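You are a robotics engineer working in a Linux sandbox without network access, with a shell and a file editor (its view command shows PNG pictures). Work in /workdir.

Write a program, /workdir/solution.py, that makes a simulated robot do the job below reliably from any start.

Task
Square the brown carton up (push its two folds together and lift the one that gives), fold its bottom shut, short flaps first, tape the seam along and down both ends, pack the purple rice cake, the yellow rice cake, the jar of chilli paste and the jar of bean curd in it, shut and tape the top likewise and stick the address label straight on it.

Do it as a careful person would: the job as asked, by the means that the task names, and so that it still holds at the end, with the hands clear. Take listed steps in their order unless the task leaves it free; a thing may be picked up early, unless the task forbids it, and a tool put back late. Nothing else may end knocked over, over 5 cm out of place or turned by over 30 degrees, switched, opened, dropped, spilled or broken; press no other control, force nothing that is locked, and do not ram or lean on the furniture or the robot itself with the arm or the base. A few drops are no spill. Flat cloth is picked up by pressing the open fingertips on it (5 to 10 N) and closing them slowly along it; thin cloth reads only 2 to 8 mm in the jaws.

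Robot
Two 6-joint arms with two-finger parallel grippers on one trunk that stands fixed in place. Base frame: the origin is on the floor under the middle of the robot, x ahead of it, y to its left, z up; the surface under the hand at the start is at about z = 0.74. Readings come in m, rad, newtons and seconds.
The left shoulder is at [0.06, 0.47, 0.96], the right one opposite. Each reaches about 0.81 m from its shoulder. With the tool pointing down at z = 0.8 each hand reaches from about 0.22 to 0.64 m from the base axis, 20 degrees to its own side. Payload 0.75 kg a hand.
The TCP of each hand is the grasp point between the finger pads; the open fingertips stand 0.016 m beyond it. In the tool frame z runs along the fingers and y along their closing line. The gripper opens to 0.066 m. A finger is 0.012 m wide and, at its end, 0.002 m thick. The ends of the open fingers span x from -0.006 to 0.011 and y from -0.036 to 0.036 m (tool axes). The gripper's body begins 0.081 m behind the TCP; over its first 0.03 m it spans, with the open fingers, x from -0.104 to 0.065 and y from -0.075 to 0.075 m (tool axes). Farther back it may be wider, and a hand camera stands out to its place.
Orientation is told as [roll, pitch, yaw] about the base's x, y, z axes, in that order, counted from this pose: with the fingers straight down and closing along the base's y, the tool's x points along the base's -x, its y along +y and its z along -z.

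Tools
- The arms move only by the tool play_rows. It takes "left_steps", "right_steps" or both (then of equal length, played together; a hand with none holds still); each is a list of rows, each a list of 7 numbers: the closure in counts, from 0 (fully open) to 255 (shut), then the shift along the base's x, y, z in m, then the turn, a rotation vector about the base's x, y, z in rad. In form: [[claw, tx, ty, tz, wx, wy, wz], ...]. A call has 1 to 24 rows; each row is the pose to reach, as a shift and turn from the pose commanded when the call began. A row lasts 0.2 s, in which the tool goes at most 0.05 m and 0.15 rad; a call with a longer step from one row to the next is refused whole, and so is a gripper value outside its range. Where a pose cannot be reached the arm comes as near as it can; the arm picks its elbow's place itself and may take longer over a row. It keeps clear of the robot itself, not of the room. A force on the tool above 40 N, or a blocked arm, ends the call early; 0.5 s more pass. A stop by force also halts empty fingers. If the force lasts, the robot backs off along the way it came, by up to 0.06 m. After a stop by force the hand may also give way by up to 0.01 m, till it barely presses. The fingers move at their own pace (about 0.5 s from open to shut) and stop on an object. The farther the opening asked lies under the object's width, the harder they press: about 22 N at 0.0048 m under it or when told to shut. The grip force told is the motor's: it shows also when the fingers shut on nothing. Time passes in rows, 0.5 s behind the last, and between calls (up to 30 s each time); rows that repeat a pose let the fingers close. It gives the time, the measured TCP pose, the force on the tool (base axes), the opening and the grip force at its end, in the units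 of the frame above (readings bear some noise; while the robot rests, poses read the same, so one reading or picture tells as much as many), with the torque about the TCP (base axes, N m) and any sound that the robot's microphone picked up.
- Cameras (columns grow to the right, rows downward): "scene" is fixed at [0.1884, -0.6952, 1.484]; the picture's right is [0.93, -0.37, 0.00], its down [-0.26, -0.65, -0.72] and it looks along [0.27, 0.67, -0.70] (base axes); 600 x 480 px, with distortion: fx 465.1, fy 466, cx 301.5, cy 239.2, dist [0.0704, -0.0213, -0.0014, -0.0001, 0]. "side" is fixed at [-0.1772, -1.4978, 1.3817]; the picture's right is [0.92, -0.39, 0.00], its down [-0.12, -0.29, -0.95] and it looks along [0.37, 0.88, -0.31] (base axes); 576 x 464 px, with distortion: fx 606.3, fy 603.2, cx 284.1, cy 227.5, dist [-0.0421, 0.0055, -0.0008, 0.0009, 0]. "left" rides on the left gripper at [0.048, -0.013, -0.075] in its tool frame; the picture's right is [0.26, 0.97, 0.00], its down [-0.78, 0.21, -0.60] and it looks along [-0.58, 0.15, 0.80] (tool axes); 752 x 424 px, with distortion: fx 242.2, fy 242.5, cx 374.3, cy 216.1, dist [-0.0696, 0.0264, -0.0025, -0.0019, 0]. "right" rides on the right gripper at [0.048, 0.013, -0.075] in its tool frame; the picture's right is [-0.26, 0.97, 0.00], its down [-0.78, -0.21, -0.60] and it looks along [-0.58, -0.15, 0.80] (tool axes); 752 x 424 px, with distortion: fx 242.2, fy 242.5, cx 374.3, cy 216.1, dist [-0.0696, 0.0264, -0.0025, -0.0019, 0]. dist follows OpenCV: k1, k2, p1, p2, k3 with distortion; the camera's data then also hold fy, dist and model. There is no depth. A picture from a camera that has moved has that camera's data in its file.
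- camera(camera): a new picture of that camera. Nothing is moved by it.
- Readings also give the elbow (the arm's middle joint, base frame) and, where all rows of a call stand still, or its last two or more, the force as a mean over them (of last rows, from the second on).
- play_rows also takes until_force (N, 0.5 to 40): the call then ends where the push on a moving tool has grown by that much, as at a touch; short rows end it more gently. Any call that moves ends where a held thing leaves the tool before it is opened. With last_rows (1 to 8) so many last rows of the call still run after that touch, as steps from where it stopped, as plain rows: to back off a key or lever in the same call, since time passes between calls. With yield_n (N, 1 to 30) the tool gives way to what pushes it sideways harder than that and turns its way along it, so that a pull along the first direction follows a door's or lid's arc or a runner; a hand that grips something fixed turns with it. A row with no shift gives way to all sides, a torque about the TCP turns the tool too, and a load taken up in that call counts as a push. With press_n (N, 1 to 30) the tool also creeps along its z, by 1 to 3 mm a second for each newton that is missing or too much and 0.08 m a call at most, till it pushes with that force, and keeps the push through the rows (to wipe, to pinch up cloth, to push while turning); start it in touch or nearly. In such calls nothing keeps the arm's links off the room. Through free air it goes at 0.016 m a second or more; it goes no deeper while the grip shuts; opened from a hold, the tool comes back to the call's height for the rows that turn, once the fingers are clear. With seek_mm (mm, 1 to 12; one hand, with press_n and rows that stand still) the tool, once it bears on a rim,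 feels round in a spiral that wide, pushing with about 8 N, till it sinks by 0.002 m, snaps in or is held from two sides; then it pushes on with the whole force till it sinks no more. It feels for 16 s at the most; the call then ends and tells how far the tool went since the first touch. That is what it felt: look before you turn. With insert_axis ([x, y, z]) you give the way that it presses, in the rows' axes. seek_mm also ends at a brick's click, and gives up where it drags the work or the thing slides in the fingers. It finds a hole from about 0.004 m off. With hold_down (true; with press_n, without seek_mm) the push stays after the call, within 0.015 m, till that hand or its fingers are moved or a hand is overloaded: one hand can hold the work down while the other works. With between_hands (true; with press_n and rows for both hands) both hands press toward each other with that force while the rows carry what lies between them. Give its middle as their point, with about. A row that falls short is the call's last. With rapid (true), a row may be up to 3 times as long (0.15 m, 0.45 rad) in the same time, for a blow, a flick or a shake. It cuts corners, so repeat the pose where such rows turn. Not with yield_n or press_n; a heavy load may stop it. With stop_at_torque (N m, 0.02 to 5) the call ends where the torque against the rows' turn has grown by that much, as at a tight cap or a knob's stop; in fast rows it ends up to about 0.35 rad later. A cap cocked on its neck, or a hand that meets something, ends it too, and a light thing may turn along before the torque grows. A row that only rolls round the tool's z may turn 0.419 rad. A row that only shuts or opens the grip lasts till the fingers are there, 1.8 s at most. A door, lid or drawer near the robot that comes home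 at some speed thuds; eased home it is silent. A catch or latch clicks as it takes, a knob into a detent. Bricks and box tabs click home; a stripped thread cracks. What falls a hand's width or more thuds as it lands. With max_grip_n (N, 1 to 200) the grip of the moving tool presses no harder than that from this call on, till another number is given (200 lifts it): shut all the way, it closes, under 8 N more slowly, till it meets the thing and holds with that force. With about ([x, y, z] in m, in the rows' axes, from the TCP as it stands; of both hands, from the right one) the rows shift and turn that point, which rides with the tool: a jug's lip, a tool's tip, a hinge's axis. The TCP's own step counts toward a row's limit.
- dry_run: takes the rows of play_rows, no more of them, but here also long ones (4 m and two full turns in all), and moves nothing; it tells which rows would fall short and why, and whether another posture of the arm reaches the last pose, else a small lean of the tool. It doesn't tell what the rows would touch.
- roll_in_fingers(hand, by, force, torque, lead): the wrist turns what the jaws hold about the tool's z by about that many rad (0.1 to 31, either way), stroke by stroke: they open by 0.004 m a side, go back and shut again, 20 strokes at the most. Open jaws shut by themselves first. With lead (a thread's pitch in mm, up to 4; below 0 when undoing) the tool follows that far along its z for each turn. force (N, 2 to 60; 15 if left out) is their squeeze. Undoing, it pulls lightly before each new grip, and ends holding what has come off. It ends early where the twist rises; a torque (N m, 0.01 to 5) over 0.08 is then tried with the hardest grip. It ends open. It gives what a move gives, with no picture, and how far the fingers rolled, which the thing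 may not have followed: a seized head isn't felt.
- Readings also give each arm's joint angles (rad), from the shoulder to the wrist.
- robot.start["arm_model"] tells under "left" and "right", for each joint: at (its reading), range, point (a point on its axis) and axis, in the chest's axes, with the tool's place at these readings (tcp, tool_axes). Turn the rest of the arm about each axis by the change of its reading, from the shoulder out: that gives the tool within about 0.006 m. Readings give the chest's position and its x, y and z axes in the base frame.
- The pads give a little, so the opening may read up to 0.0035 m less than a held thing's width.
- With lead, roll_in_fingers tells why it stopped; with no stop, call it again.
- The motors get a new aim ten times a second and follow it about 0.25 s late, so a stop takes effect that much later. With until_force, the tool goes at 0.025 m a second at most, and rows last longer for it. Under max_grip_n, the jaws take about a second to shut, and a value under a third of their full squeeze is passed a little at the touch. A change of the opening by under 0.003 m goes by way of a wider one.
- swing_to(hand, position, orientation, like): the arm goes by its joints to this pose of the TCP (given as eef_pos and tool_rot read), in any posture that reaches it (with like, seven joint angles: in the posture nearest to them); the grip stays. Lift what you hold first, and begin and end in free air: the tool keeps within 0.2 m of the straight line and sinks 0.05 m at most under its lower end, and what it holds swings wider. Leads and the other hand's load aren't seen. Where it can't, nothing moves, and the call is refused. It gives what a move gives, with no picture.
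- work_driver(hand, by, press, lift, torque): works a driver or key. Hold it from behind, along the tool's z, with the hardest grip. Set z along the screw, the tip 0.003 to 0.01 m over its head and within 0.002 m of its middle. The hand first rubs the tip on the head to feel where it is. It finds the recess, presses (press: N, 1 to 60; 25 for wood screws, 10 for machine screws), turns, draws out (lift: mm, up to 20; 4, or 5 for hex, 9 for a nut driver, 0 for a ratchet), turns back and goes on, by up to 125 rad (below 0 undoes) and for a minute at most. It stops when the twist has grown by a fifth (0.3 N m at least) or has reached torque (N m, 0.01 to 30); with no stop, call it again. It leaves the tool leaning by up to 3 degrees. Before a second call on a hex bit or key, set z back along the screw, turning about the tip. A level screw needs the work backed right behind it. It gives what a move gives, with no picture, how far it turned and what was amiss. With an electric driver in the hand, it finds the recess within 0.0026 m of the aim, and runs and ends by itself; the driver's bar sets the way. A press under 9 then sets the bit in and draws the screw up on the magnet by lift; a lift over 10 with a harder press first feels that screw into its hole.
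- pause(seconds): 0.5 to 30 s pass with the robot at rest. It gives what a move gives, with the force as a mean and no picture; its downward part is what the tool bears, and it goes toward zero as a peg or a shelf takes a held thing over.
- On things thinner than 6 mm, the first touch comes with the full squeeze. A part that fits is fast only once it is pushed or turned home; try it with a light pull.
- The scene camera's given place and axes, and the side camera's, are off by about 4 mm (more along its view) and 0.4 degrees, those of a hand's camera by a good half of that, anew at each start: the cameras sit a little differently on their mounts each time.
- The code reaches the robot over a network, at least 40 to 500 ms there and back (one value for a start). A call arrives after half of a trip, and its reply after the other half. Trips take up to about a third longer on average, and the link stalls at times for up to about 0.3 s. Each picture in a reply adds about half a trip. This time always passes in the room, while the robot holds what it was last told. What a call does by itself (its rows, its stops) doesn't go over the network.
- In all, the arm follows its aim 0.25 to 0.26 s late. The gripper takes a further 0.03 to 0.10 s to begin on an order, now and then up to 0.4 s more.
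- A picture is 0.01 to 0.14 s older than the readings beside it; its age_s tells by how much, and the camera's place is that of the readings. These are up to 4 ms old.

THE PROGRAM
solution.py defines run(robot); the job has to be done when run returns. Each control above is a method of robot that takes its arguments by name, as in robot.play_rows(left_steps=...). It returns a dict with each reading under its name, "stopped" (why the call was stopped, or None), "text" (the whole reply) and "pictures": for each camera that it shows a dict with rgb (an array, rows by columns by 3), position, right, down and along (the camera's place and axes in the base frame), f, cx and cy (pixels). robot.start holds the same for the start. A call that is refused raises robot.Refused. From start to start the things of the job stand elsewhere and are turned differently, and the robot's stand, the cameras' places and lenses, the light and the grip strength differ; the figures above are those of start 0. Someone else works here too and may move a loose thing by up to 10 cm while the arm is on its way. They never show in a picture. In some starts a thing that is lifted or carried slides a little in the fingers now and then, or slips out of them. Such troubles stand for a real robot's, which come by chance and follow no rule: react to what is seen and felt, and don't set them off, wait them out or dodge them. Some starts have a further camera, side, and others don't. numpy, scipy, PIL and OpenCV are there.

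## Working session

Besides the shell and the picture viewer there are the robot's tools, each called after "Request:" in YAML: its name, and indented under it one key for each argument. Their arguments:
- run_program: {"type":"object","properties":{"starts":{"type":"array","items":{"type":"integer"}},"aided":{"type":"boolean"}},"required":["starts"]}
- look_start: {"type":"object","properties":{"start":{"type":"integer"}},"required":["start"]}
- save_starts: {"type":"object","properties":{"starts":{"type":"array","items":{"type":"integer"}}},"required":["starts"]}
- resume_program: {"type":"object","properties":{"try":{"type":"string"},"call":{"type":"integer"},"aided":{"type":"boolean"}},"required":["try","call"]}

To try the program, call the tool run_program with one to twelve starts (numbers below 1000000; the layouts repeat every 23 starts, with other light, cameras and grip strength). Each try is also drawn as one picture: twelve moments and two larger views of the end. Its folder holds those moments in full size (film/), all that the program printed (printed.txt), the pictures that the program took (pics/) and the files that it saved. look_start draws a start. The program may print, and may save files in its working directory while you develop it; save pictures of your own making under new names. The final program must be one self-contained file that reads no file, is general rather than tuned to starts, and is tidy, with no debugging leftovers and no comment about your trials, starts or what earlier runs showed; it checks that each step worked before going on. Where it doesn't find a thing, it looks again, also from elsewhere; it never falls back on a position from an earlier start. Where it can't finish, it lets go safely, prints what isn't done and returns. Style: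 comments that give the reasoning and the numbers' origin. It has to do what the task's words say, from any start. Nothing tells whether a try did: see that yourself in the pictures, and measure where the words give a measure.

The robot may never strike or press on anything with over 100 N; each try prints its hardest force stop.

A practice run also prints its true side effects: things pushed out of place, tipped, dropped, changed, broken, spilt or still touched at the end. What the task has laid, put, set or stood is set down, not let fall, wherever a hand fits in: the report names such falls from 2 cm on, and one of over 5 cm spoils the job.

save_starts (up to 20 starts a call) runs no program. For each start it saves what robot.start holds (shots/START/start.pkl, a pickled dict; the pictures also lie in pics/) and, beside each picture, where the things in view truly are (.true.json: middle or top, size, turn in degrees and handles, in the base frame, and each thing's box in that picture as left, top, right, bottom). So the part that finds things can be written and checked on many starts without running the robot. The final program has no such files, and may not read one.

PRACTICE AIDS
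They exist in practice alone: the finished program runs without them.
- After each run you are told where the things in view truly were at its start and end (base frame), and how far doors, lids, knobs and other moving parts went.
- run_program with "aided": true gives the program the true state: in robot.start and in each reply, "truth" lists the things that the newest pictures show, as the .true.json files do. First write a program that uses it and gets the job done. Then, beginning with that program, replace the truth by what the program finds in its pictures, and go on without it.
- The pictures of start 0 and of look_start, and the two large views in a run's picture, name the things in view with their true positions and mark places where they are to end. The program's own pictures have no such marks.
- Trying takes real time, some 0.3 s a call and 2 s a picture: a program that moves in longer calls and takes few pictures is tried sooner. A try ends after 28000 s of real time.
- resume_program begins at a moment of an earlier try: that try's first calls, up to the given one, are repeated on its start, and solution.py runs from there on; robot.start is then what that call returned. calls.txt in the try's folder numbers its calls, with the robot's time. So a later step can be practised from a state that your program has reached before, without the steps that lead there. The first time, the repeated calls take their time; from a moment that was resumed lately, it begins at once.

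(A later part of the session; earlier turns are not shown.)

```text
over@380  752 (spread_long_flaps:101) the left hand is held up on its way
 752 FAILED in pack  pack:36 fold:101
 765 (spread_long_flaps:101) the left hand is held up on its way
 765 FAILED in pack  pack:36 fold:101
 777 (spread_long_flaps:101) the left hand is held up on its way
 777 FAILED in pack  pack:36 fold:101

start 33: the program ran to its end; ended at 1224 s after 713 calls; force stops 0; side effects: none; picture: runs/084_start33/film.png
truly, at the start (base frame, m): brown carton middle [0.286, -0.052, 0.742], turned -91.0 degrees; purple rice cake middle [0.361, 0.18, 0.758], turned -172.0 degrees; brown carton inside top [0.236, -0.051, 0.828], turned -91.0 degrees; yellow rice cake middle [0.242, 0.286, 0.758], turned 37.0 degrees; jar of chilli paste middle [0.552, 0.039, 0.769], turned -95.0 degrees; jar of bean curd middle [0.466, 0.121, 0.769], turned -85.0 degrees; address label middle [0.511, 0.249, 0.815], turned -66.0 degrees; brown carton left top flap middle [0.382, -0.019, 0.749], turned to 0.0 degrees (shut 90.0, open 0.0); brown carton front top flap middle [0.385, -0.054, 0.742], turned to 0.0 degrees (shut 90.0, open 0.0); brown carton left wall middle [0.287, -0.017, 0.749], turned to 2.0 degrees (shut 90.0, open 0.0); brown carton back top flap middle [0.381, -0.224, 0.752], turned to 0.0 degrees (shut 90.0, open 0.0); brown carton left bottom flap middle [0.192, -0.015, 0.749], turned to 0.0 degrees (shut 90.0, open 0.0); brown carton back wall middle [0.282, -0.222, 0.752], turned to 178.0 degrees (shut 90.0, open 0.0); brown carton front bottom flap middle [0.187, -0.05, 0.742], turned to 0.0 degrees (shut 90.0, open 0.0); label feeder middle [0.534, 0.259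, 0.777], turned -66.0 degrees; brown carton right top flap middle [0.376, -0.259, 0.745], turned to -0.0 degrees (shut 90.0, open 0.0)
truly, at the end (base frame, m): brown carton middle [0.352, -0.094, 0.797], turned 151.0 degrees; purple rice cake middle [0.35, -0.046, 0.764], turned -105.0 degrees; brown carton inside top [0.394, -0.018, 0.748], turned 151.0 degrees; yellow rice cake middle [0.389, 0.023, 0.764], turned -114.0 degrees; jar of chilli paste middle [0.442, -0.099, 0.776], turned -111.0 degrees; jar of bean curd middle [0.481, -0.022, 0.776], turned -106.0 degrees; address label middle [0.421, 0.016, 0.855], turned -117.0 degrees; red tape gun middle [0.461, -0.483, 0.769], turned 21.0 degrees; label feeder middle [0.535, 0.259, 0.777], turned -66.0 degrees; brown carton front top flap middle [0.373, -0.056, 0.853], turned to 90.2 degrees (shut 90.0, open 0.0); brown carton left top flap middle [0.462, -0.056, 0.849], turned to 90.0 degrees (shut 90.0, open 0.0); brown carton right top flap middle [0.325, 0.021, 0.849], turned to 90.0 degrees (shut 90.0, open 0.0)
truly, parts that move: brown carton left top flap turns from 90 (shut) to 0 (open) degrees: 0 at the start, 0 to 96.8 on the way, 90 at the end; brown carton front top flap turns from 90 (shut) to 0 (open) degrees: 0 at the start, -51.7 to 90.3 on the way, 90.2 at the end; brown carton left wall turns from 90 (shut) to 0 (open) degrees: 2 at the start, 2 to 135 on the way, 89.4 at the end; brown carton back top flap turns from 90 (shut) to 0 (open) degrees: 0 at the start, -53.3 to 90.3 on the way, 90.3 at the end; brown carton left bottom flap turns from 90 (shut) to 0 (open) degrees: 0 at the start, -1.1 to 151.3 on the way, 89.7 at the end; brown carton back wall turns from 90 (shut) to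 0 (open) degrees: 178 at the start, 45 to 178 on the way, 90.6 at the end; brown carton front bottom flap turns from 90 (shut) to 0 (open) degrees: 0 at the start, -60.7 to 90.3 on the way, 90 at the end; brown carton right top flap turns from 90 (shut) to 0 (open) degrees: -0 at the start, -0 to 139.3 on the way, 90 at the end
survey@7 clear@56  147 (part_the_layers:89) the carton's layers did not part
 213 (part_the_layers:89) the carton's layers did not part
square@228 stand@248 bottom@337 tape1@440 over@456 pack@530 top@558 tape2@660 1175 label ('0,4,-2', array([-1., -2., -5., -7.])) true ('21,44,58', 90, 36)
1180 label ('0,-4,-2', array([ 0.,  0., -5., -8.])) true ('23,37,58', -89, 36)
1184 label ('2,-2,1', array([ 0., -1., -6., -7.])) true ('24,39,61', -89, 36)
1219 label ('7,3', array([2.])) true ('7,45,0', -88, 0)
label@713

start 34: the program ran to its end; ended at 1158 s after 645 calls; force stops 0; side effects: none; picture: runs/084_start34/film.png
truly, at the start (base frame, m): brown carton middle [0.354, -0.01, 0.742], turned -72.0 degrees; purple rice cake middle [0.327, 0.215, 0.758], turned 73.0 degrees; brown carton inside top [0.307, -0.025, 0.828], turned -72.0 degrees; yellow rice cake middle [0.289, 0.351, 0.758], turned 104.0 degrees; jar of chilli paste middle [0.463, 0.211, 0.769], turned 165.0 degrees; jar of bean curd middle [0.542, 0.175, 0.769], turned 178.0 degrees; address label middle [0.523, 0.341, 0.815], turned -84.0 degrees; brown carton left wall middle [0.344, 0.023, 0.749], turned to 2.0 degrees (shut 90.0, open 0.0); brown carton left bottom flap middle [0.253, -0.005, 0.749], turned to 0.0 degrees (shut 90.0, open 0.0); brown carton left top flap middle [0.434, 0.052, 0.749], turned to 0.0 degrees (shut 90.0, open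 0.0); brown carton front bottom flap middle [0.26, -0.04, 0.742], turned to 0.0 degrees (shut 90.0, open 0.0); brown carton front top flap middle [0.449, 0.02, 0.742], turned to 0.0 degrees (shut 90.0, open 0.0); brown carton back wall middle [0.406, -0.172, 0.752], turned to 178.0 degrees (shut 90.0, open 0.0); brown carton back bottom flap middle [0.312, -0.202, 0.752], turned to 0.0 degrees (shut 90.0, open 0.0); brown carton back top flap middle [0.5, -0.142, 0.752], turned to 0.0 degrees (shut 90.0, open 0.0); brown carton right wall middle [0.417, -0.206, 0.745], turned to 2.0 degrees (shut 90.0, open 0.0)
truly, at the end (base frame, m): brown carton middle [0.354, -0.087, 0.797], turned 152.0 degrees; purple rice cake middle [0.349, -0.041, 0.764], turned 67.0 degrees; brown carton inside top [0.396, -0.011, 0.748], turned 152.0 degrees; yellow rice cake middle [0.382, 0.03, 0.765], turned 60.0 degrees; jar of chilli paste middle [0.443, -0.089, 0.776], turned 125.0 degrees; jar of bean curd middle [0.484, -0.014, 0.776], turned 119.0 degrees; address label middle [0.42, 0.019, 0.855], turned -117.0 degrees; red tape gun middle [0.515, -0.359, 0.769], turned -2.0 degrees; label feeder middle [0.549, 0.343, 0.777], turned -85.0 degrees; brown carton front top flap middle [0.375, -0.049, 0.853], turned to 90.2 degrees (shut 90.0, open 0.0); brown carton right top flap middle [0.326, 0.027, 0.849], turned to 90.0 degrees (shut 90.0, open 0.0); brown carton back top flap middle [0.415, 0.028, 0.853], turned to 90.3 degrees (shut 90.0, open 0.0); brown carton right wall middle [0.288, 0.048, 0.797], turned to 89.4 degrees (shut 90.0, open 0.0); brown carton left top flap middle [0.464, -0.048, 0.849], turned to 90.0 degrees (shut 90.0, open 0.0)
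truly, parts that move: brown carton left wall turns from 90 (shut) to 0 (open) degrees: 2 at the start, 2 to 135 on the way, 89.4 at the end; brown carton left bottom flap turns from 90 (shut) to 0 (open) degrees: 0 at the start, -5.8 to 151.5 on the way, 89.7 at the end; brown carton left top flap turns from 90 (shut) to 0 (open) degrees: 0 at the start, -0.3 to 90 on the way, 90 at the end; brown carton front bottom flap turns from 90 (shut) to 0 (open) degrees: 0 at the start, -60.3 to 90.3 on the way, 90 at the end; brown carton front top flap turns from 90 (shut) to 0 (open) degrees: 0 at the start, -54.3 to 90.3 on the way, 90.2 at the end; brown carton back wall turns from 90 (shut) to 0 (open) degrees: 178 at the start, 45 to 178 on the way, 90.6 at the end; brown carton back bottom flap turns from 90 (shut) to 0 (open) degrees: 0 at the start, -34.5 to 90.4 on the way, 90 at the end; brown carton back top flap turns from 90 (shut) to 0 (open) degrees: 0 at the start, -55.1 to 90.3 on the way, 90.3 at the end
survey@7 clear@28 square@97 stand@111 bottom@198  370 find tape gun [ 0.51 -0.34  0.69] err 11,14,4 87/0.70
 373 find tape gun [ 0.51 -0.34  0.43] err 8,17,3 134/0.94
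tape1@309 over@350  732 find jar of bean curd NOT FOUND [  0.617   0.232 260.   ]
 737 find jar of bean curd [0.61 0.25 3.24] err -4,13,0 71/1.00
pack@429  812 (fold_long_flaps:48) a long flap jams on a short one
 812 FAILED in top  fold:180 fold:48
top@481  907 find tape gun [ 0.52 -0.34  1.13] err 11,18,3 113/0.82
 911 find tape gun [ 0.52 -0.34  2.17] err 7,18,4 132/0.94
tape2@603 1118 label ('4,-3,-2', array([-1.,  0., -6., -7.])) true ('25,40,59', 90, 36)
1153 label ('6,-2', array([1.])) true ('9,40,0', -89, 0)
label@645

start 35: the program ran to its end; ended at 200 s after 128 calls; force stops 1, the hardest at 56 N; side effects: none; picture: runs/084_start35/film.png
truly, at the start (base frame, m): brown carton middle [0.268, -0.081, 0.742], turned -84.0 degrees; purple rice cake middle [0.284, 0.106, 0.758], turned -84.0 degrees; brown carton inside top [0.219, -0.086, 0.828], turned -84.0 degrees; yellow rice cake middle [0.315, 0.249, 0.758], turned 160.0 degrees; jar of chilli paste middle [0.469, 0.104, 0.769], turned -98.0 degrees; jar of bean curd middle [0.545, -0.028, 0.769], turned -179.0 degrees; address label middle [0.549, 0.219, 0.815], turned -93.0 degrees; brown carton front top flap middle [0.367, -0.071, 0.742], turned to 0.0 degrees (shut 90.0, open 0.0); brown carton left top flap middle [0.359, -0.037, 0.749], turned to 0.0 degrees (shut 90.0, open 0.0); brown carton left wall middle [0.265, -0.046, 0.749], turned to 2.0 degrees (shut 90.0, open 0.0); brown carton back top flap middle [0.383, -0.24, 0.752], turned to 0.0 degrees (shut 90.0, open 0.0); brown carton back wall middle [0.285, -0.25, 0.752], turned to 178.0 degrees (shut 90.0, open 0.0); brown carton right top flap middle [0.383, -0.276, 0.745], turned to -0.0 degrees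 (shut 90.0, open 0.0); brown carton left bottom flap middle [0.17, -0.056, 0.749], turned to 0.0 degrees (shut 90.0, open 0.0); brown carton right wall middle [0.289, -0.285, 0.745], turned to 2.0 degrees (shut 90.0, open 0.0); label feeder middle [0.575, 0.218, 0.777], turned -93.0 degrees
truly, at the end (base frame, m): brown carton middle [0.268, -0.081, 0.742], turned -84.0 degrees; purple rice cake middle [0.257, 0.288, 0.758], turned 180.0 degrees; brown carton inside top [0.219, -0.086, 0.828], turned -84.0 degrees; yellow rice cake middle [0.32, 0.245, 0.758], turned 159.0 degrees; jar of chilli paste middle [0.423, 0.296, 0.769], turned -131.0 degrees; jar of bean curd middle [0.545, -0.028, 0.769], turned -179.0 degrees; address label middle [0.549, 0.219, 0.815], turned -93.0 degrees; brown carton back top flap middle [0.383, -0.24, 0.752], turned to 0.0 degrees (shut 90.0, open 0.0); brown carton right top flap middle [0.383, -0.276, 0.745], turned to -0.0 degrees (shut 90.0, open 0.0); brown carton back wall middle [0.285, -0.25, 0.752], turned to 178.0 degrees (shut 90.0, open 0.0); brown carton right wall middle [0.289, -0.285, 0.745], turned to 2.0 degrees (shut 90.0, open 0.0); brown carton front top flap middle [0.367, -0.071, 0.742], turned to 0.0 degrees (shut 90.0, open 0.0); leaflet middle [0.714, -0.137, 0.873], turned -83.0 degrees
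truly, parts that move: brown carton front top flap turns from 90 (shut) to 0 (open) degrees: 0 at the start, 0 to 0 on the way, 0 at the end; brown carton left top flap turns from 90 (shut) to 0 (open) degrees: 0 at the start, 0 to 0 on the way, 0 at the end; brown carton left wall turns from 90 (shut) to 0 (open) degrees: 2 at the start, 2 to 2 on the way, 2 at the end; brown carton back top flap turns from 90 (shut) to 0 (open) degrees: 0 at the start, 0 to 0 on the way, 0 at the end; brown carton back wall turns from 90 (shut) to 0 (open) degrees: 178 at the start, 178 to 178 on the way, 178 at the end; brown carton right top flap turns from 90 (shut) to 0 (open) degrees: -0 at the start, -0 to -0 on the way, -0 at the end; brown carton left bottom flap turns from 90 (shut) to 0 (open) degrees: 0 at the start, 0 to 0 on the way, 0 at the end; brown carton right wall turns from 90 (shut) to 0 (open) degrees: 2 at the start, 2 to 2 on the way, 2 at the end
   6 find yellow rice cake [ 0.57  0.01 46.01] err 257,-240,-24 113/0.80
   6 find jar of bean curd [ 0.3   0.21 -9.4 ] err -246,239,0 360/0.76
   6 find label feeder NOT FOUND [ 0.549  0.219 -3.   ]
  18 find yellow rice cake [ 0.57  0.01 53.63] err 254,-238,-16 143/0.82
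  18 find leaflet [ 0.78 -0.14  8.  ] err 68,-3,1 
survey@10   67 ! set_aside:151 stopped in row 5 (left hand): the force on the tool passed its limit at 56 N (the readings are from after the stop); the commanded pose is now the measured one
  74 find yellow rice cake NOT FOUND [  0.32    0.245 249.   ]
  78 find yellow rice cake NOT FOUND [  0.32    0.245 249.   ]
  82 find yellow rice cake NOT FOUND [  0.32    0.245 249.   ]
  91 find yellow rice cake NOT FOUND [  0.32    0.245 249.   ]
  95 find yellow rice cake NOT FOUND [  0.32    0.245 249.   ]
  99 find yellow rice cake NOT FOUND [  0.32    0.245 249.   ]
 102 find yellow rice cake NOT FOUND [  0.32    0.245 249.   ]
 111 find yellow rice cake NOT FOUND [  0.32    0.245 249.   ]
 115 find yellow rice cake NOT FOUND [  0.32    0.245 249.   ]
 119 find yellow rice cake NOT FOUND [  0.32    0.245 249.   ]
 122 find yellow rice cake NOT FOUND [  0.32    0.245 249.   ]
 130 find yellow rice cake NOT FOUND [  0.32    0.245 249.   ]
 140 find yellow rice cake NOT FOUND [  0.32    0.245 249.   ]
 144 find yellow rice cake [ 0.3   0.25 66.86] err -18,1,-2 197/1.00
 144 (pick:125) the yellow rice cake could not be gripped
 144 FAILED in clear  goods:172 goods:160 goods:125
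 168 find purple rice cake [  0.24   0.29 -92.28] err -13,0,-2 197/1.00
 171 find purple rice cake [  0.24   0.29 -92.05] err -13,-1,-2 197/1.00
 174 find purple rice cake [  0.24   0.29 -91.92] err -13,-2,-2 196/1.00
 176 (pick:125) the purple rice cake could not be gripped
 176 FAILED in clear  goods:172 goods:160 goods:125
 186 find purple rice cake [  0.24   0.29 -92.2 ] err -12,0,-2 197/1.00
 189 find purple rice cake [  0.24   0.29 -91.74] err -13,0,-2 200/1.00
 192 find purple rice cake [  0.24   0.29 -92.28] err -13,-3,-2 198/1.00
 194 find purple rice cake [  0.24   0.29 -92.07] err -12,-2,-2 201/1.00
 197 find purple rice cake [  0.24   0.29 -92.13] err -13,-1,-2 200/1.00
 197 (pick:125) the purple rice cake could not be gripped
 197 FAILED in clear  goods:172 goods:160 goods:125
```

```bash
cd /workdir && cat src/core.py src/motion.py
```

```text
import copy
import itertools

import cv2
import numpy as np
from scipy.optimize import least_squares
from scipy.spatial import ConvexHull
from scipy.spatial.transform import Rotation

# ---------------------------------------------------------------- geometry

X, Y, Z = np.eye(3)
DOWN = np.diag([-1.0, 1.0, -1.0])       # the tool's axes at roll = pitch = yaw = 0


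def vec(*values):
    return np.array(values, float)


def unit(v):
    return np.asarray(v, float) / np.linalg.norm(v)


def cos_sin(degrees):
    return np.cos(np.radians(degrees)), np.sin(np.radians(degrees))


def rot(v):
    return cv2.Rodrigues(np.asarray(v, float))[0]


def turn(axis, degrees):
    return rot(unit(axis) * np.radians(degrees))


def rotvec(R):
    return Rotation.from_matrix(R).as_rotvec()


def slerp(R0, R1, t):
    return rot(rotvec(R1 @ R0.T) * t) @ R0


def heading(v):
    return np.degrees(np.arctan2(v[1], v[0]))


def wrap(degrees, period=360):
    return (degrees + period / 2) % period - period / 2


def frame(z, x):
    """Tool axes with the fingers along z and the tool's x as near to x as may be."""
    z = unit(z)
    x = unit(x - z * (x @ z))
    return np.column_stack([x, np.cross(z, x), z])


def lean(toward, degrees):
    """The direction that is tilted from straight down toward a level direction."""
    c, s = cos_sin(degrees)
    return toward * s - Z * c


class Failed(Exception):
    """A step did not work."""


class Slipped(Failed):
    """What a hand held has left it."""


# ---------------------------------------------------------------- the arms

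# Link lengths and joint ranges as robot.start["arm_model"] gives them, without its idle third joint.
UPPER_ARM, FOREARM, HAND = vec(0.05955, 0, 0.3), 0.3, 0.1998
JOINT_LOW = vec(-3.054, -1.815, 0.035, -3.054, -1.833, -3.054)
JOINT_HIGH = vec(3.054, 1.222, 3.107, 3.054, 2.199, 3.054)
# Each joint is a spring (N m/rad) with a dead band from friction (rad), and sags under the weight
# (N) of the hand, the forearm and the upper arm: fitted to the joint readings under known loads.
STIFFNESS = vec(78, 265, 227, 55, 95, 20)
DEAD_BAND = vec(0.0038, 0.0105, 0.0095, 0.0035, 0.0033, 0.005)
LINK_WEIGHTS = vec(2.2, 8.0, 13.0)
REACH = 0.592                          # from the shoulder to the wrist, with the elbow still bent
FINGERTIP = vec(0, 0, 0.016)            # tool frame
TOE, HEEL = FINGERTIP - X * 0.006, FINGERTIP + X * 0.006        # its two corners
FULL_OPENING = 0.066


class Way:
    """Where a hand is to be: the tool point `point` at `at`, pushing with the force `push`."""

    def __init__(self, at, R, point=(0, 0, 0), push=(0, 0, 0), gap=None):
        self.R, self.point, self.push, self.gap = R, vec(*point), vec(*push), gap
        self.p = at - R @ self.point

    @property
    def at(self):
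        return self.p + self.R @ self.point

    def moved(self, by=0, push=None, gap=None):
        return Way(self.at + by, self.R, self.point, self.push if push is None else push, gap)

    def toward(self, other, t):
        """The way point at the fraction t; the tool turns about the other's tool point."""
        start = self.p + self.R @ other.point
        return Way(start + (other.at - start) * t, slerp(self.R, other.R, t), other.point,
                   self.push + (other.push - self.push) * t, other.gap)


def listed(paths):
    """{arm: way point}, {arm: [way points]} or [{arm: way point}, ...] as {arm: [way points]}."""
    if isinstance(paths, list):
        return {arm: [ways[arm] for ways in paths] for arm in paths[0]}
    return {arm: [path] if isinstance(path, Way) else path for arm, path in paths.items()}


class Arm:
    """One arm's readings, its kinematics and what it must be told to stand at a way point."""

    def __init__(self, name, start):
        self.name = name
        self.side = 1.0 if name == "left" else -1.0
        self.shoulder = vec(0.06, 0.47 * self.side, 0.96)
        self.empty()
        self.bias = np.zeros(6)                 # what the spring model misses, learnt on the way
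        self.twist = 0.0                        # degrees by which the hand is found to be turned about the vertical
        self.read(start)
        self.gap = FULL_OPENING
        self.rebase()
        # At rest the arm already hangs below its command by the sag.
        self.command = self.fk(self.q + self.sag(self.q, self.goal))[:2]
        self.slack, self.adrift = np.zeros(6), False

    def carry(self, thing, weight, centre, points):
        """Take note of a load: its weight, its centre and the points that span it, in the tool frame."""
        self.held, self.load, self.carried = thing, (weight, centre), np.column_stack([points, np.zeros(len(points))])

    def empty(self):
        self.carry(None, 0.0, np.zeros(3), np.zeros((0, 3)))

    def read(self, reply):
        self.p = vec(*reply[self.name + "_eef_pos"])
        self.R = Rotation.from_euler("xyz", reply[self.name + "_tool_rot"]).as_matrix() @ DOWN
        self.force = vec(*reply[self.name + "_wrist_force"])
        self.torque = vec(*reply[self.name + "_wrist_torque"])
        self.width = reply[self.name + "_grip_width"]
        joints = np.delete(reply[self.name + "_joint angles"], 2)
        self.q = self.nearest(self.p, self.R, joints, margin=-0.1)
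        if self.q is None or np.abs(self.q - joints).max() > 0.05:
            self.q = joints

    def rebase(self):
        """After a stop the command lies near the measured pose; the next free move tells how near."""
        self.command, self.adrift = (self.p, self.R), True
        self.goal, self.q_goal = Way(self.p, self.R), self.q
        self.slack = np.clip(-self.sag(self.q, self.goal), -DEAD_BAND, DEAD_BAND)

    def point(self, local):
        return self.p + self.R @ local

    def behind(self):
        """By how much the hand has stayed behind its way point."""
        return self.goal.at - self.point(self.goal.point)

    def fk(self, q):
        """TCP, tool axes, the joints' places and the joints' axes."""
        s = -self.side
        R0 = rot(Z * s * q[0])
        R1 = R0 @ rot(Y * q[1])
        R2 = R1 @ rot(Y * q[2])
        R3 = R2 @ rot(Z * s * q[3])
        R = R3 @ rot(Y * q[4]) @ rot(Z * s * q[5])
        elbow = self.shoulder + R1 @ UPPER_ARM
        wrist = elbow + R2[:, 2] * FOREARM
        places = np.array([self.shoulder, self.shoulder, elbow, wrist, wrist, wrist])
        axes = np.array([Z * s, R0[:, 1], R0[:, 1], R2[:, 2] * s, R3[:, 1], R[:, 2] * s])
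        return wrist + R[:, 2] * HAND, R, places, axes

    def ik(self, p, R, margin=0.0):
        """The postures (elbow up, wrist bent either way) that reach the pose."""
        s = -self.side
        w = p - R[:, 2] * HAND - self.shoulder
        upper, offset = np.linalg.norm(UPPER_ARM), np.arctan2(UPPER_ARM[0], UPPER_ARM[2])
        c = (w @ w - upper ** 2 - FOREARM ** 2) / (2 * upper * FOREARM)
        if abs(c) > 1:
            return []
        bend, swing = np.arccos(c), np.arctan2(w[1], w[0])
        q1 = np.arctan2(np.hypot(w[0], w[1]), w[2]) - offset - np.arctan2(
            FOREARM * np.sin(bend), upper + FOREARM * c)
        M = (rot(Z * swing) @ rot(Y * (q1 + bend + offset))).T @ R
        postures = [vec(s * swing, q1, bend + offset, s * np.arctan2(k * M[1, 2], k * M[0, 2]),
                        k * np.arccos(np.clip(M[2, 2], -1, 1)), s * np.arctan2(k * M[2, 1], -k * M[2, 0]))
                    for k in (1, -1)]
        # A change of the pose moves the shoulder's pitch about a third as much as the other joints.
        margin = margin * vec(1, 0.35, 1, 1, 1, 1)
        return [q for q in postures if np.all(q > JOINT_LOW + margin) and np.all(q < JOINT_HIGH - margin)]

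    def nearest(self, p, R, like, margin=0.0):
        return min(self.ik(p, R, margin), key=lambda q: np.abs(q - like).sum(), default=None)

    def posture(self, way, margin=0.0):
        """The posture with the wrist bent forward, which leaves its joints the most room."""
        for q in self.ik(way.p, way.R, margin):
            if q[4] > 1.5 * margin:
                return q
        raise Failed("the %s hand cannot reach %s" % (self.name, np.round(way.p, 3)))

    def eased(self, way):
        """The way point with the hand leant toward the shoulder, by up to 12 degrees, if the arm is too short."""
        to_wrist, to_shoulder = way.p - way.R[:, 2] * HAND - way.at, self.shoulder - way.at
        a, b = np.linalg.norm(to_wrist), np.linalg.norm(to_shoulder)
        now, needed = np.degrees(np.arccos(np.clip([to_wrist @ to_shoulder, (a * a + b * b - REACH ** 2) / 2], -a * b, a * b) / (a * b)))
        if now <= needed:
            return way
        return Way(way.at, turn(np.cross(to_wrist, to_shoulder), min(now - needed, 12)) @ way.R, way.point, way.push, way.gap)

    def sag(self, q, way):
        """How far the joints give under the arm's weight, the load and the push."""
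        p, R, places, axes = self.fk(q)

        def torques(force, at):
            return np.einsum("ij,ij->i", np.cross(axes, at - places), force[None])

        hand, fore, upper = LINK_WEIGHTS
        moment = torques(Z * hand, p) + torques(way.push, p + R @ way.point)
        moment += torques(Z * self.load[0], p + R @ self.load[1])
        moment[:3] += torques(Z * (fore - hand), places[3])[:3]
        moment[:2] += torques(Z * (upper - fore), places[2])[:2]
        return moment / STIFFNESS

    def plan(self, ways):
        """For each way point its posture, the friction's state and the pose to command."""
        q, slack, plan = self.q_goal, self.slack, []
        for way in map(self.eased, ways):
            new = self.nearest(way.p, way.R, q)
            # Near a straight wrist joints 4 and 6 may swing against each other; elsewhere a jump
            # means that a joint has run out of its range.
            if new is None or np.abs(new - q).max() > (0.7 if abs(q[4]) > 0.3 else 2.0):
                raise Failed("the %s hand cannot reach %s" % (self.name, np.round(way.p, 3)))
            slack = np.clip(slack + 4 * (new - q), -DEAD_BAND, DEAD_BAND)
            q = new
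            plan.append((way, q, slack, self.fk(q + slack + self.bias + self.sag(q, way))[:2]))
        return plan
from room import *

# ---------------------------------------------------------------- moving

class Robot:
    """Moves both arms through way points, with the joints' give and friction allowed for."""

    def __init__(self, robot):
        self.robot, self.room = robot, Room()
        self.left, self.right = Arm("left", robot.start), Arm("right", robot.start)
        self.arms = (self.left, self.right)

    def read(self, reply):
        for arm in self.arms:
            arm.read(reply)

    def note(self, thing, place):
        """Take note of where a thing now is; None if it has left the table."""
        thing.place = place
        if place:
            self.room.put(thing.name, thing.shape(place))
        else:
            self.room.drop(thing.name)

    def move(self, paths, step=0.03, swing=0.1, hold=0, **options):
        """Play the paths, at most `step` m and `swing` rad a row.

        Returns False where the robot stopped the move."""
        paths = listed(paths)
        ways = {arm: [arm.goal] for arm in paths}
        for targets in zip(*paths.values()):
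            pairs = [(ways[arm][-1], target) for arm, target in zip(paths, targets)]
            count = int(np.ceil(max(max(np.linalg.norm(b.p - a.p) / step, np.linalg.norm(rotvec(b.R @ a.R.T)) / swing,
                                        np.linalg.norm(b.push - a.push) / 5, 1) for a, b in pairs)))
            for arm, (a, b) in zip(paths, pairs):
                ways[arm] += [a.toward(b, k / count) for k in range(1, count + 1)]
        plans = {arm: arm.plan(ways[arm][1:] + ways[arm][-1:] * hold) for arm in paths}
        rows = self.split_long_rows(plans)
        calls = -(-len(rows) // 24)
        for part in np.array_split(np.arange(len(rows)), calls):
            steps = {arm.name + "_steps": [] for arm in paths}
            for k in part:
                for arm, (way, _, _, (p, R)) in zip(paths, rows[k]):
                    arm.gap = arm.gap if way.gap is None else way.gap
                    steps[arm.name + "_steps"].append([float(value) for value in (
                        255 * (1 - arm.gap / FULL_OPENING), *(p - arm.command[0]), *rotvec(R @ arm.command[1].T))])
            reply = self.robot.play_rows(**steps, **options)
            self.read(reply)
            for arm, row in zip(paths, rows[part[-1]]):
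                arm.goal, arm.q_goal, arm.slack, arm.command = row
            if reply["stopped"]:
                for arm in self.arms:
                    arm.rebase()
            for arm in self.arms:
                # Everything that is carried is at least 0.02 m thick.
                if arm.held and arm.width < 0.008:
                    self.note(arm.held, Place(*arm.point(arm.load[1])[:2], arm.held.place.yaw))
                    arm.empty()
                    raise Slipped("the %s hand lost what it held" % arm.name)
            if reply["stopped"]:
                return False
        return True

    @staticmethod
    def split_long_rows(plans):
        """Rows for all arms, with further ones put in where the commands lie too far apart."""
        rows, before = [], [arm.command for arm in plans]
        for row in zip(*plans.values()):
            count = int(np.ceil(max(max(np.linalg.norm(p - p0) / 0.048, np.linalg.norm(rotvec(R @ R0.T)) / 0.145, 1)
                                    for (p0, R0), (_, _, _, (p, R)) in zip(before, row))))
            for t in np.arange(1, count + 1) / count:
                rows.append([(*state, (p0 + (p - p0) * t, slerp(R0, R, t)))
                             for (p0, R0), (*state, (p, R)) in zip(before, row)])
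            before = [entry[3] for entry in row]
        return rows

    def go(self, paths, within=None, **options):
        """A move through free air; with `within` (m) it is corrected until it is that near."""
        paths = listed(paths)
        if not self.move(paths, **options):
            raise Failed("a hand met something on its way")
        for arm in paths:
            if arm.adrift:
                p, R = arm.command
                arm.command, arm.adrift = (p + arm.p - arm.goal.p, arm.R @ arm.goal.R.T @ R), False
                self.move({arm: arm.goal})
        for _ in range(3 if within else 0):
            off = [arm for arm in paths if np.linalg.norm(arm.behind()) > within]
            if not off:
                break
            for arm in off:
                if np.linalg.norm(arm.p - arm.goal.p) > 0.016:
                    raise Failed("the %s hand is held up on its way" % arm.name)
                error = arm.q_goal - arm.q
                if abs(arm.q[4]) < 0.3:
                    error[[3, 5]] = 0
                # A joint that stopped short needs a longer lead; one that overshot leads the other way.
                short = error * arm.slack > 0
                arm.bias = np.clip(arm.bias + error * np.where(short, 1.0, 0.5), -0.02, 0.02)
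                arm.q_goal = arm.q_goal - error
            self.move({arm: arm.goal for arm in off})

    def grip(self, arm, gap, **options):
        self.move({arm: arm.goal.moved(gap=gap)}, hold=2, **options)

    def travel(self, ways, pace=1.0):
        """A wide move, {arm: way point}, by the joints and over whatever stands in between."""
        for arm in self.arms:
            if arm not in ways:
                self.room.put("other arm", arm_shape(arm))
        routes = {arm: self.room.route(arm, way) for arm, way in ways.items()}
        self.room.drop("other arm")
        paths = {arm: [] for arm in ways}
        for leg in range(3):
            count = int(np.ceil(max(np.abs(q[leg + 1] - q[leg]).max() for q in routes.values()) / 0.2))
            for arm, q in routes.items():
                paths[arm] += [Way(*arm.fk(between)[:2]) for between in np.linspace(q[leg], q[leg + 1], count + 1)[1:]]
                arm.bias = np.zeros(6)
        self.go({arm: paths[arm][:-1] + [way] for arm, way in ways.items()}, step=0.045 * pace, swing=0.14 * pace)

    def bear(self, ways, reach):
        """Press on surfaces whose places are known only within `reach`, with the way points' pushes.

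        A soft arm comes to rest on the surface whatever it was told, so its way point is moved to
        there until the two agree. Returns, for each arm, how far along its push the way point went."""
        shifts = dict.fromkeys(ways, 0.0)
        for _ in range(6):
            self.move({arm: way.moved(unit(way.push) * shifts[arm]) for arm, way in ways.items()}, step=0.006)
            ahead = {arm: -arm.behind() @ unit(way.push) for arm, way in ways.items()}
            shifts = {arm: shifts[arm] + ahead[arm] for arm in ways}
            if max(map(abs, shifts.values())) > reach:
                break
            if max(map(abs, ahead.values())) < 0.003:
                return shifts
        raise Failed("a hand finds nothing to bear on")

    def withdraw(self):
        """Both hands stop pushing and come back along their fingers and up; empty ones open a little first."""
        def back(arm, distance, up):
            return Way(arm.p - arm.R[:, 2] * distance + Z * up, arm.R, gap=None if arm.held else max(arm.gap, 0.03))

        for arm in self.arms:
            for paths in ([back(arm, 0, 0)] * 3, [back(arm, 0.03, 0.01), back(arm, 0.05, 0.06)]):
                try:
                    self.move({arm: paths}, step=0.015)
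                except Failed:
                    break
```

```bash
cd /workdir && cat src/tape.py
```

```text
from pack import *

# ---------------------------------------------------------------- taping

# The fingers take the gun's handle here, leaning toward the roller; once lifted it droops between the
# pads until the handle's end rests against the hand.
GRIP_ON_GUN, PICK_LEANS, HELD_LEAN = vec(-0.05, HANDLE[1], 0), (34, 42), 54


def way_up_from(w, place):
    """Way points from the grasp on the lying gun upward, 0.02 m apart.

    The hand leans further as it rises, which keeps its wrist bent and the drooping gun level.
    The forearm cannot quite make half a turn, so the hand may have to stand a little askew."""
    first = np.interp(place.centre[0], [0.43, 0.52], PICK_LEANS)
    for askew in (0, 3, -3, 6, -6, 9, -9, 12, -12, 15, -15):
        ways = [Way(place.at(GRIP_ON_GUN[0] + 4 * up ** 2, GRIP_ON_GUN[1], GUN_HEIGHT + up),
                    turn(Z, askew) @ place.axes @ frame(lean(X, first + 200 * up), X)) for up in np.arange(6) * 0.02]
        try:
            if np.abs(np.diff([w.right.posture(way, 0.13) for way in ways], axis=0)).max() < 0.5:
                return ways
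        except Failed:
            continue
    raise Failed("the gun lies out of reach")


def hanging(w):
    """The gun with its nose down in front of the shoulder: on the way through here it never lies on its back."""
    return {w.right: Way(*w.right.fk(np.radians([5, 15, 65, 35, 75, -35]))[:2])}


def take_gun(w):
    gun, right = w.gun, w.right
    for _ in range(6):
        planned = gun.place
        ways = way_up_from(w, planned)
        w.travel({right: ways[4].moved(gap=0.06)})
        if not w.find(gun, [w.view("right", right)], 0.15, right):
            w.find_again(gun, right)
        if not gun.place.near(planned, 0.015, 6):
            continue
        w.go({right: way_up_from(w, gun.place)[2].moved(Z * 0.01)}, within=0.002)
        if not w.find(gun, [w.view("right", right)], 0.03, right):
            continue
        ways = way_up_from(w, gun.place)
        w.go({right: ways[2]}, within=0.002)
        if w.move({right: ways[1]}, step=0.01) and right.behind()[2] > -0.008 and w.move({right: ways[0]}, step=0.01):
            w.move({right: ways[0].moved(gap=0.0)}, hold=4, max_grip_n=10)
            if 0.017 < right.width < 0.027:
                # It goes back to where it was first taken from, as this hand's readings tell that.
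                w.plan.gun = w.plan.gun or gun.place
                in_hand = frame(lean(X, HELD_LEAN), X)
                points = np.vstack([part[::5] for part in GUN[1:]])
                right.carry(gun, 4.5, (vec(0.035, -0.01, 0) - GRIP_ON_GUN) @ in_hand, (points - GRIP_ON_GUN) @ in_hand)
                w.room.drop(gun.name)
                w.go({right: ways[1:4]}, step=0.012)
                w.grip(right, 0.0, max_grip_n=200)
                w.go({right: ways[4:]}, step=0.015)
                w.travel(hanging(w), pace=0.7)
                return
            w.grip(right, 0.06)
        w.go({right: ways[2:]})
    raise Failed("the gun could not be gripped")


def put_gun_back(w):
    """Its drooping nose meets the table first, which turns it level again."""
    right, ways = w.right, way_up_from(w, w.plan.gun)
    w.travel(hanging(w), pace=0.7)
    w.travel({right: ways[-1]}, pace=0.7)
    w.move({right: ways[::-1]}, step=0.01)
    right.empty()
    w.grip(right, 0.06)
    w.note(w.gun, w.plan.gun)
    w.go({right: ways[1:5]})


class Stroke:
    """The gun's way along the seam toward the robot, told as that of its roller.

    x counts from the carton's middle along the stroke, z from its top; `lean` is how far the handle leads."""

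    def __init__(self, carton):
        self.carton = carton
        self.in_hand = frame(lean(X, HELD_LEAN), X)
        self.roller = (ROLLER - GRIP_ON_GUN) @ self.in_hand

    def way(self, x, z, lean, push=0.0, down=0.0):
        c, s = cos_sin(lean)
        u = self.carton.place.u
        nose, blade = u * s - Z * c, Z * s + u * c
        # It is tipped sideways a little, so that the push keeps its handle against the hand.
        R, force = turn(u, 1.5) @ np.column_stack([nose, blade, np.cross(nose, blade)]) @ self.in_hand, -u * push - Z * down
        # The pads give, so the gun turns back under the push, by a radian for 18 N m.
        axle = self.in_hand[2]
        give = axle * (np.cross(self.roller, -force @ R) @ axle) / 18
        return Way(self.carton.at(-x, 0, z), R, rot(give) @ self.roller, force)

    def align(self, w, rolling=False):
        """Measure where the roller truly is against the carton; returns by how much it was off.

        While it rolls on the top, its height is known."""
        right, views, behind = w.right, w.look(w.left), (GREEN, LIGHT, CREAM)
        roller, axes, seam = right.point(right.goal.point), right.R @ self.in_hand.T, self.carton.place.axes
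        if rolling:
            roller[2] = self.carton.at(z=ROLLER_RADIUS + 0.001)[2]

        def gun(_, *error):
            return [roller + seam @ error[:3] + (points - ROLLER) @ (rot(seam @ error[3:]) @ axes).T for points in GUN[:4]]

        error = w.fit_on_carton(views, gun, (0.015, 0.02, 0.002 if rolling else 0.015) + (0.06,) * 3,
                                lambda parts, box: outlines_of(views, parts, (RED, ORANGE), box, behind=behind, slack=0.04), behind, views[1:])
        if error is None:
            raise Failed("the gun does not show")
        shift = error[:3] * (1, 1, not rolling)
        self.roller = self.roller + seam @ shift @ right.R
        self.in_hand = self.in_hand @ rot(-error[3] * seam[:, 0] @ right.R)
        return np.linalg.norm(shift * (0.5, 1, 1))


def gap_between_flaps(view, carton):
    """How far to the side the gap between the raised long flaps lies; 0 if it does not show.

    Their cut edges show the corrugation, so they are two lines of high contrast some 0.035 m apart."""
    best = (0.05, 0.0)
    for slant in np.linspace(-0.09, 0.09, 13):
        lines, _ = contrast_along(view, carton.place, carton.rim + FLAP * cos_sin(np.mean(carton.long))[0], 0.06, slant)
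        for width in range(24, 50):
            pairs = np.minimum(lines[:-width], lines[width:])
            best = max(best, (pairs.max(), (pairs.argmax() + width / 2) * 0.001 - 0.06))
    return best[1]


def draw_tape(w):
    """One strip up the far wall, along the seam and down the near wall, while the left hand holds the carton.

    The tape sticks where the roller bears with some 4 N; the joints' friction takes a part of each push."""
    carton, (left, right) = w.carton, w.arms
    stroke = Stroke(carton)
    way, u, v = stroke.way, carton.place.u, carton.place.v
    wall, top = LENGTH / 2 + BOARD / 2 + ROLLER_RADIUS, ROLLER_RADIUS + 0.002

    def on_both_flaps(aside, height):
        return Way(carton.at(-0.08, aside, height + 0.003), frame(lean(u, 42), -Z), HEEL, gap=FULL_OPENING)

    def behind_the_gun(aside, height):
        return Way(carton.at(0.02, aside, height + 0.003), frame(lean(unit(u * 0.6 - v), 38), Z), TOE, gap=FULL_OPENING)

    def holding(brace=0.0):
        """The left hand's push, with a part against that of the roller."""
        return u * brace - Z * 13

    def hold(way):
        """The last step goes down, so that the joints' friction adds to the push."""
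        w.bear({left: way.moved(push=-Z * 9)}, 0.025)
        w.move({left: left.goal.moved(-Z * 0.002, push=holding())})

    def lay_far_wall():
        """The gun leans far back, so that its plate clears the rim even where it gives in the fingers."""
        w.go({right: [way(-wall - 0.028, -0.01, -10), way(-wall - 0.022, -0.048, -24)]}, within=0.003)
        w.move({left: left.goal.moved(push=holding(4))})
        far = w.bear({right: way(-wall, -0.048, -24, 8)}, 0.045)[right] - wall
        for z in (-0.036, -0.025, -0.014, -0.003):
            w.move({right: way(far, z, -23, 8)}, step=0.006)
        w.move({right: way(far, 0.018, -20, 6)}, step=0.007)
        w.move({right: way(far, 0.04, -10), left: left.goal.moved(push=holding())}, step=0.01)

    def lay_top():
        """The gun stays upright over its roller, so that the push does not twist it in the fingers.

        The roller goes out to both edges from within, where it cannot catch on the rim."""
        for _ in range(3):
            w.go({right: way(-0.085, 0.035, 12)})
            level = top - w.bear({right: way(-0.085, top, 12, 0, 11)}, 0.03)[right]
            off = stroke.align(w, rolling=True)
            w.go({right: right.goal.moved(Z * 0.012, push=Z * 0)})
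            if off < 0.008:
                break
        w.go({right: way(-0.09, level + 0.01, 12)})
        w.move({right: [way(-0.09, level, 12, 0, 11), way(-0.128, level, 12, 0, 11), way(-0.128, level + 0.015, 12), way(-0.095, level + 0.01, 12)]}, step=0.008)
        w.move({right: [way(-0.095, level, 12, 0, 11), way(-0.065, level, 14, 1, 11)]}, step=0.008)
        w.go({left: [on_both_flaps(0, 0.03), on_both_flaps(0.15, 0.05)]})
        w.move({right: way(0.075, level, 18, 1, 11)}, step=0.01)
        w.travel({left: behind_the_gun(0.105, 0.05)})
        w.go({left: behind_the_gun(0.055, 0.02)})
        hold(behind_the_gun(0.055, 0))
        w.move({right: [way(0.124, level, 20, 1, 11), way(0.115, level + 0.018, 22)]}, step=0.008)

    def lay_near_wall():
        """The handle leads as far as the arms' plate allows, so that the roll clears the rim; tipping the
        gun back onto its blade cuts the tape. The left fingers hold in line with the push.

        Under the push the roller lies up to 0.025 m lower than it reads, so it first rolls up until it is surely past the rim."""
        steep = next((angle for angle in (64, 61, 58, 55) if w.room.room_for(right, [way(wall, -0.05, angle).moved(gap=0.022)], ["carton"]) > 0), 52)
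        w.go({right: way(0.085, top + 0.025, steep)})
        rim = -w.bear({right: way(0.085, top, steep, 0, 6)}, 0.035)[right]
        getattr(stroke, "probe", lambda w: 0)(w)  # dev
        w.move({right: [way(x, rim + z, steep) for x, z in ((0.085, top + 0.012), (wall + 0.022, top + 0.006), (wall + 0.022, -0.015))]}, step=0.012)
        w.go({left: [behind_the_gun(0.055, 0.02), behind_the_gun(0, 0.02)]})
        hold(behind_the_gun(0, 0))
        w.move({left: left.goal.moved(push=holding(-3))})
        near = wall - w.bear({right: way(wall, rim - 0.015, steep, -7)}, 0.045)[right]
        w.move({right: [way(near, rim + 0.02, steep, -7), way(near + 0.015, rim + 0.025, steep), way(near + 0.015, rim - 0.015, steep)]}, step=0.007)
        w.move({right: [way(near, rim + z, steep, -8) for z in (-0.015, -0.05)]}, step=0.006)
        w.move({right: way(near, rim - 0.048, 31, -7)}, step=0.01)
        w.move({right: [way(near + 0.015, rim - 0.045, 30), way(near + 0.025, 0.05, 30)]}, step=0.01)

    # A finger has to land on each flap; the carton then centres itself under them.
    w.travel({left: on_both_flaps(0, 0.09)})
    aside = gap_between_flaps(w.view("left", left), carton) if max(carton.long) < 70 else 0.0
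    w.go({left: on_both_flaps(aside, 0.062)}, within=0.002)
    w.move({left: on_both_flaps(aside, 0.03).moved(push=-Z * 5)}, step=0.01)
    hold(on_both_flaps(aside, 0))
    w.expect(long=(90, 90))
    w.travel({right: way(-wall - 0.03, 0.035, 8)}, pace=0.7)
    for _ in range(3):
        w.go({right: way(-wall - 0.03, 0.035, 8)}, within=0.003)
        if stroke.align(w) < 0.012:
            break
    lay_far_wall()
    lay_top()
    lay_near_wall()
    w.go({right: way(0.1, 0.1, 25).moved(-v * 0.15), left: behind_the_gun(0.055, 0.08)})


def bare_spots(w):
    """The places (u, z) on the seam and down both ends where the pictures show card instead of tape."""
    carton = w.carton
    u, v = carton.place.u, carton.place.v
    views = w.stand_back(carton.at())
    w.see_carton(views, long=(90, 52))
    if min(carton.long) < 70:
        raise Failed("the tape does not hold the flaps down")
    w.travel({w.left: w.gaze(w.left, carton.at(-LENGTH / 2), u - v * 0.6, 25, 0.17),
              w.right: w.gaze(w.right, carton.at(LENGTH / 2), v - u * 0.75, 30, 0.16)})
    views += w.look(*w.arms)[1:]
    views = [Fit(carton.shape, carton.values, (0.001, 0.001) + (0.3,) * 6,
                 outlines_of([view], carton.shape(*carton.values), (BROWN, ORANGE), gun_shape(w.gun.place))).corrected(view)
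             for view in views]
    spots = [(x, BOARD / 2, Z) for x in np.arange(-0.11, 0.111, 0.02)]
    spots += [(end * (LENGTH + BOARD) / 2, z, u * end) for end in (-1, 1) for z in (-0.012, -0.03, -0.046)]
    bare = []
    for x, z, normal in spots:
        # Tape is redder and less blue than the card on either side of it, where it does not glare.
        points, votes = vec(*[carton.at(x, y, z) for y in (-0.055, -0.045, 0.045, 0.055, -0.012, -0.007, 0.007, 0.012)]), 0.0
        for view in views:
            toward = view.position - points[-1]
            card = view.sample(view.shows(BROWN, ORANGE), points, False)
            if unit(toward) @ normal > 0.25 and card[:4].sum() >= 2 and card[4:].sum() >= 3:
                warmth = view.sample(view.shade, points) @ vec(1, -1)
                more = np.median(warmth[4:][card[4:]]) - np.median(warmth[:4][card[:4]])
                votes += (1.5 if more > 0.15 else -1 if abs(more) < 0.07 else 0) * (unit(toward) @ normal) / np.linalg.norm(toward)
        if votes < 0:
            bare.append((x, z))
    return bare


def tape_shut(w):
    w.see_carton(long=(52, 90))
    take_gun(w)
    draw_tape(w)
    put_gun_back(w)
    if bare_spots(w):
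        raise Failed("the tape leaves a part of the seam bare")
```

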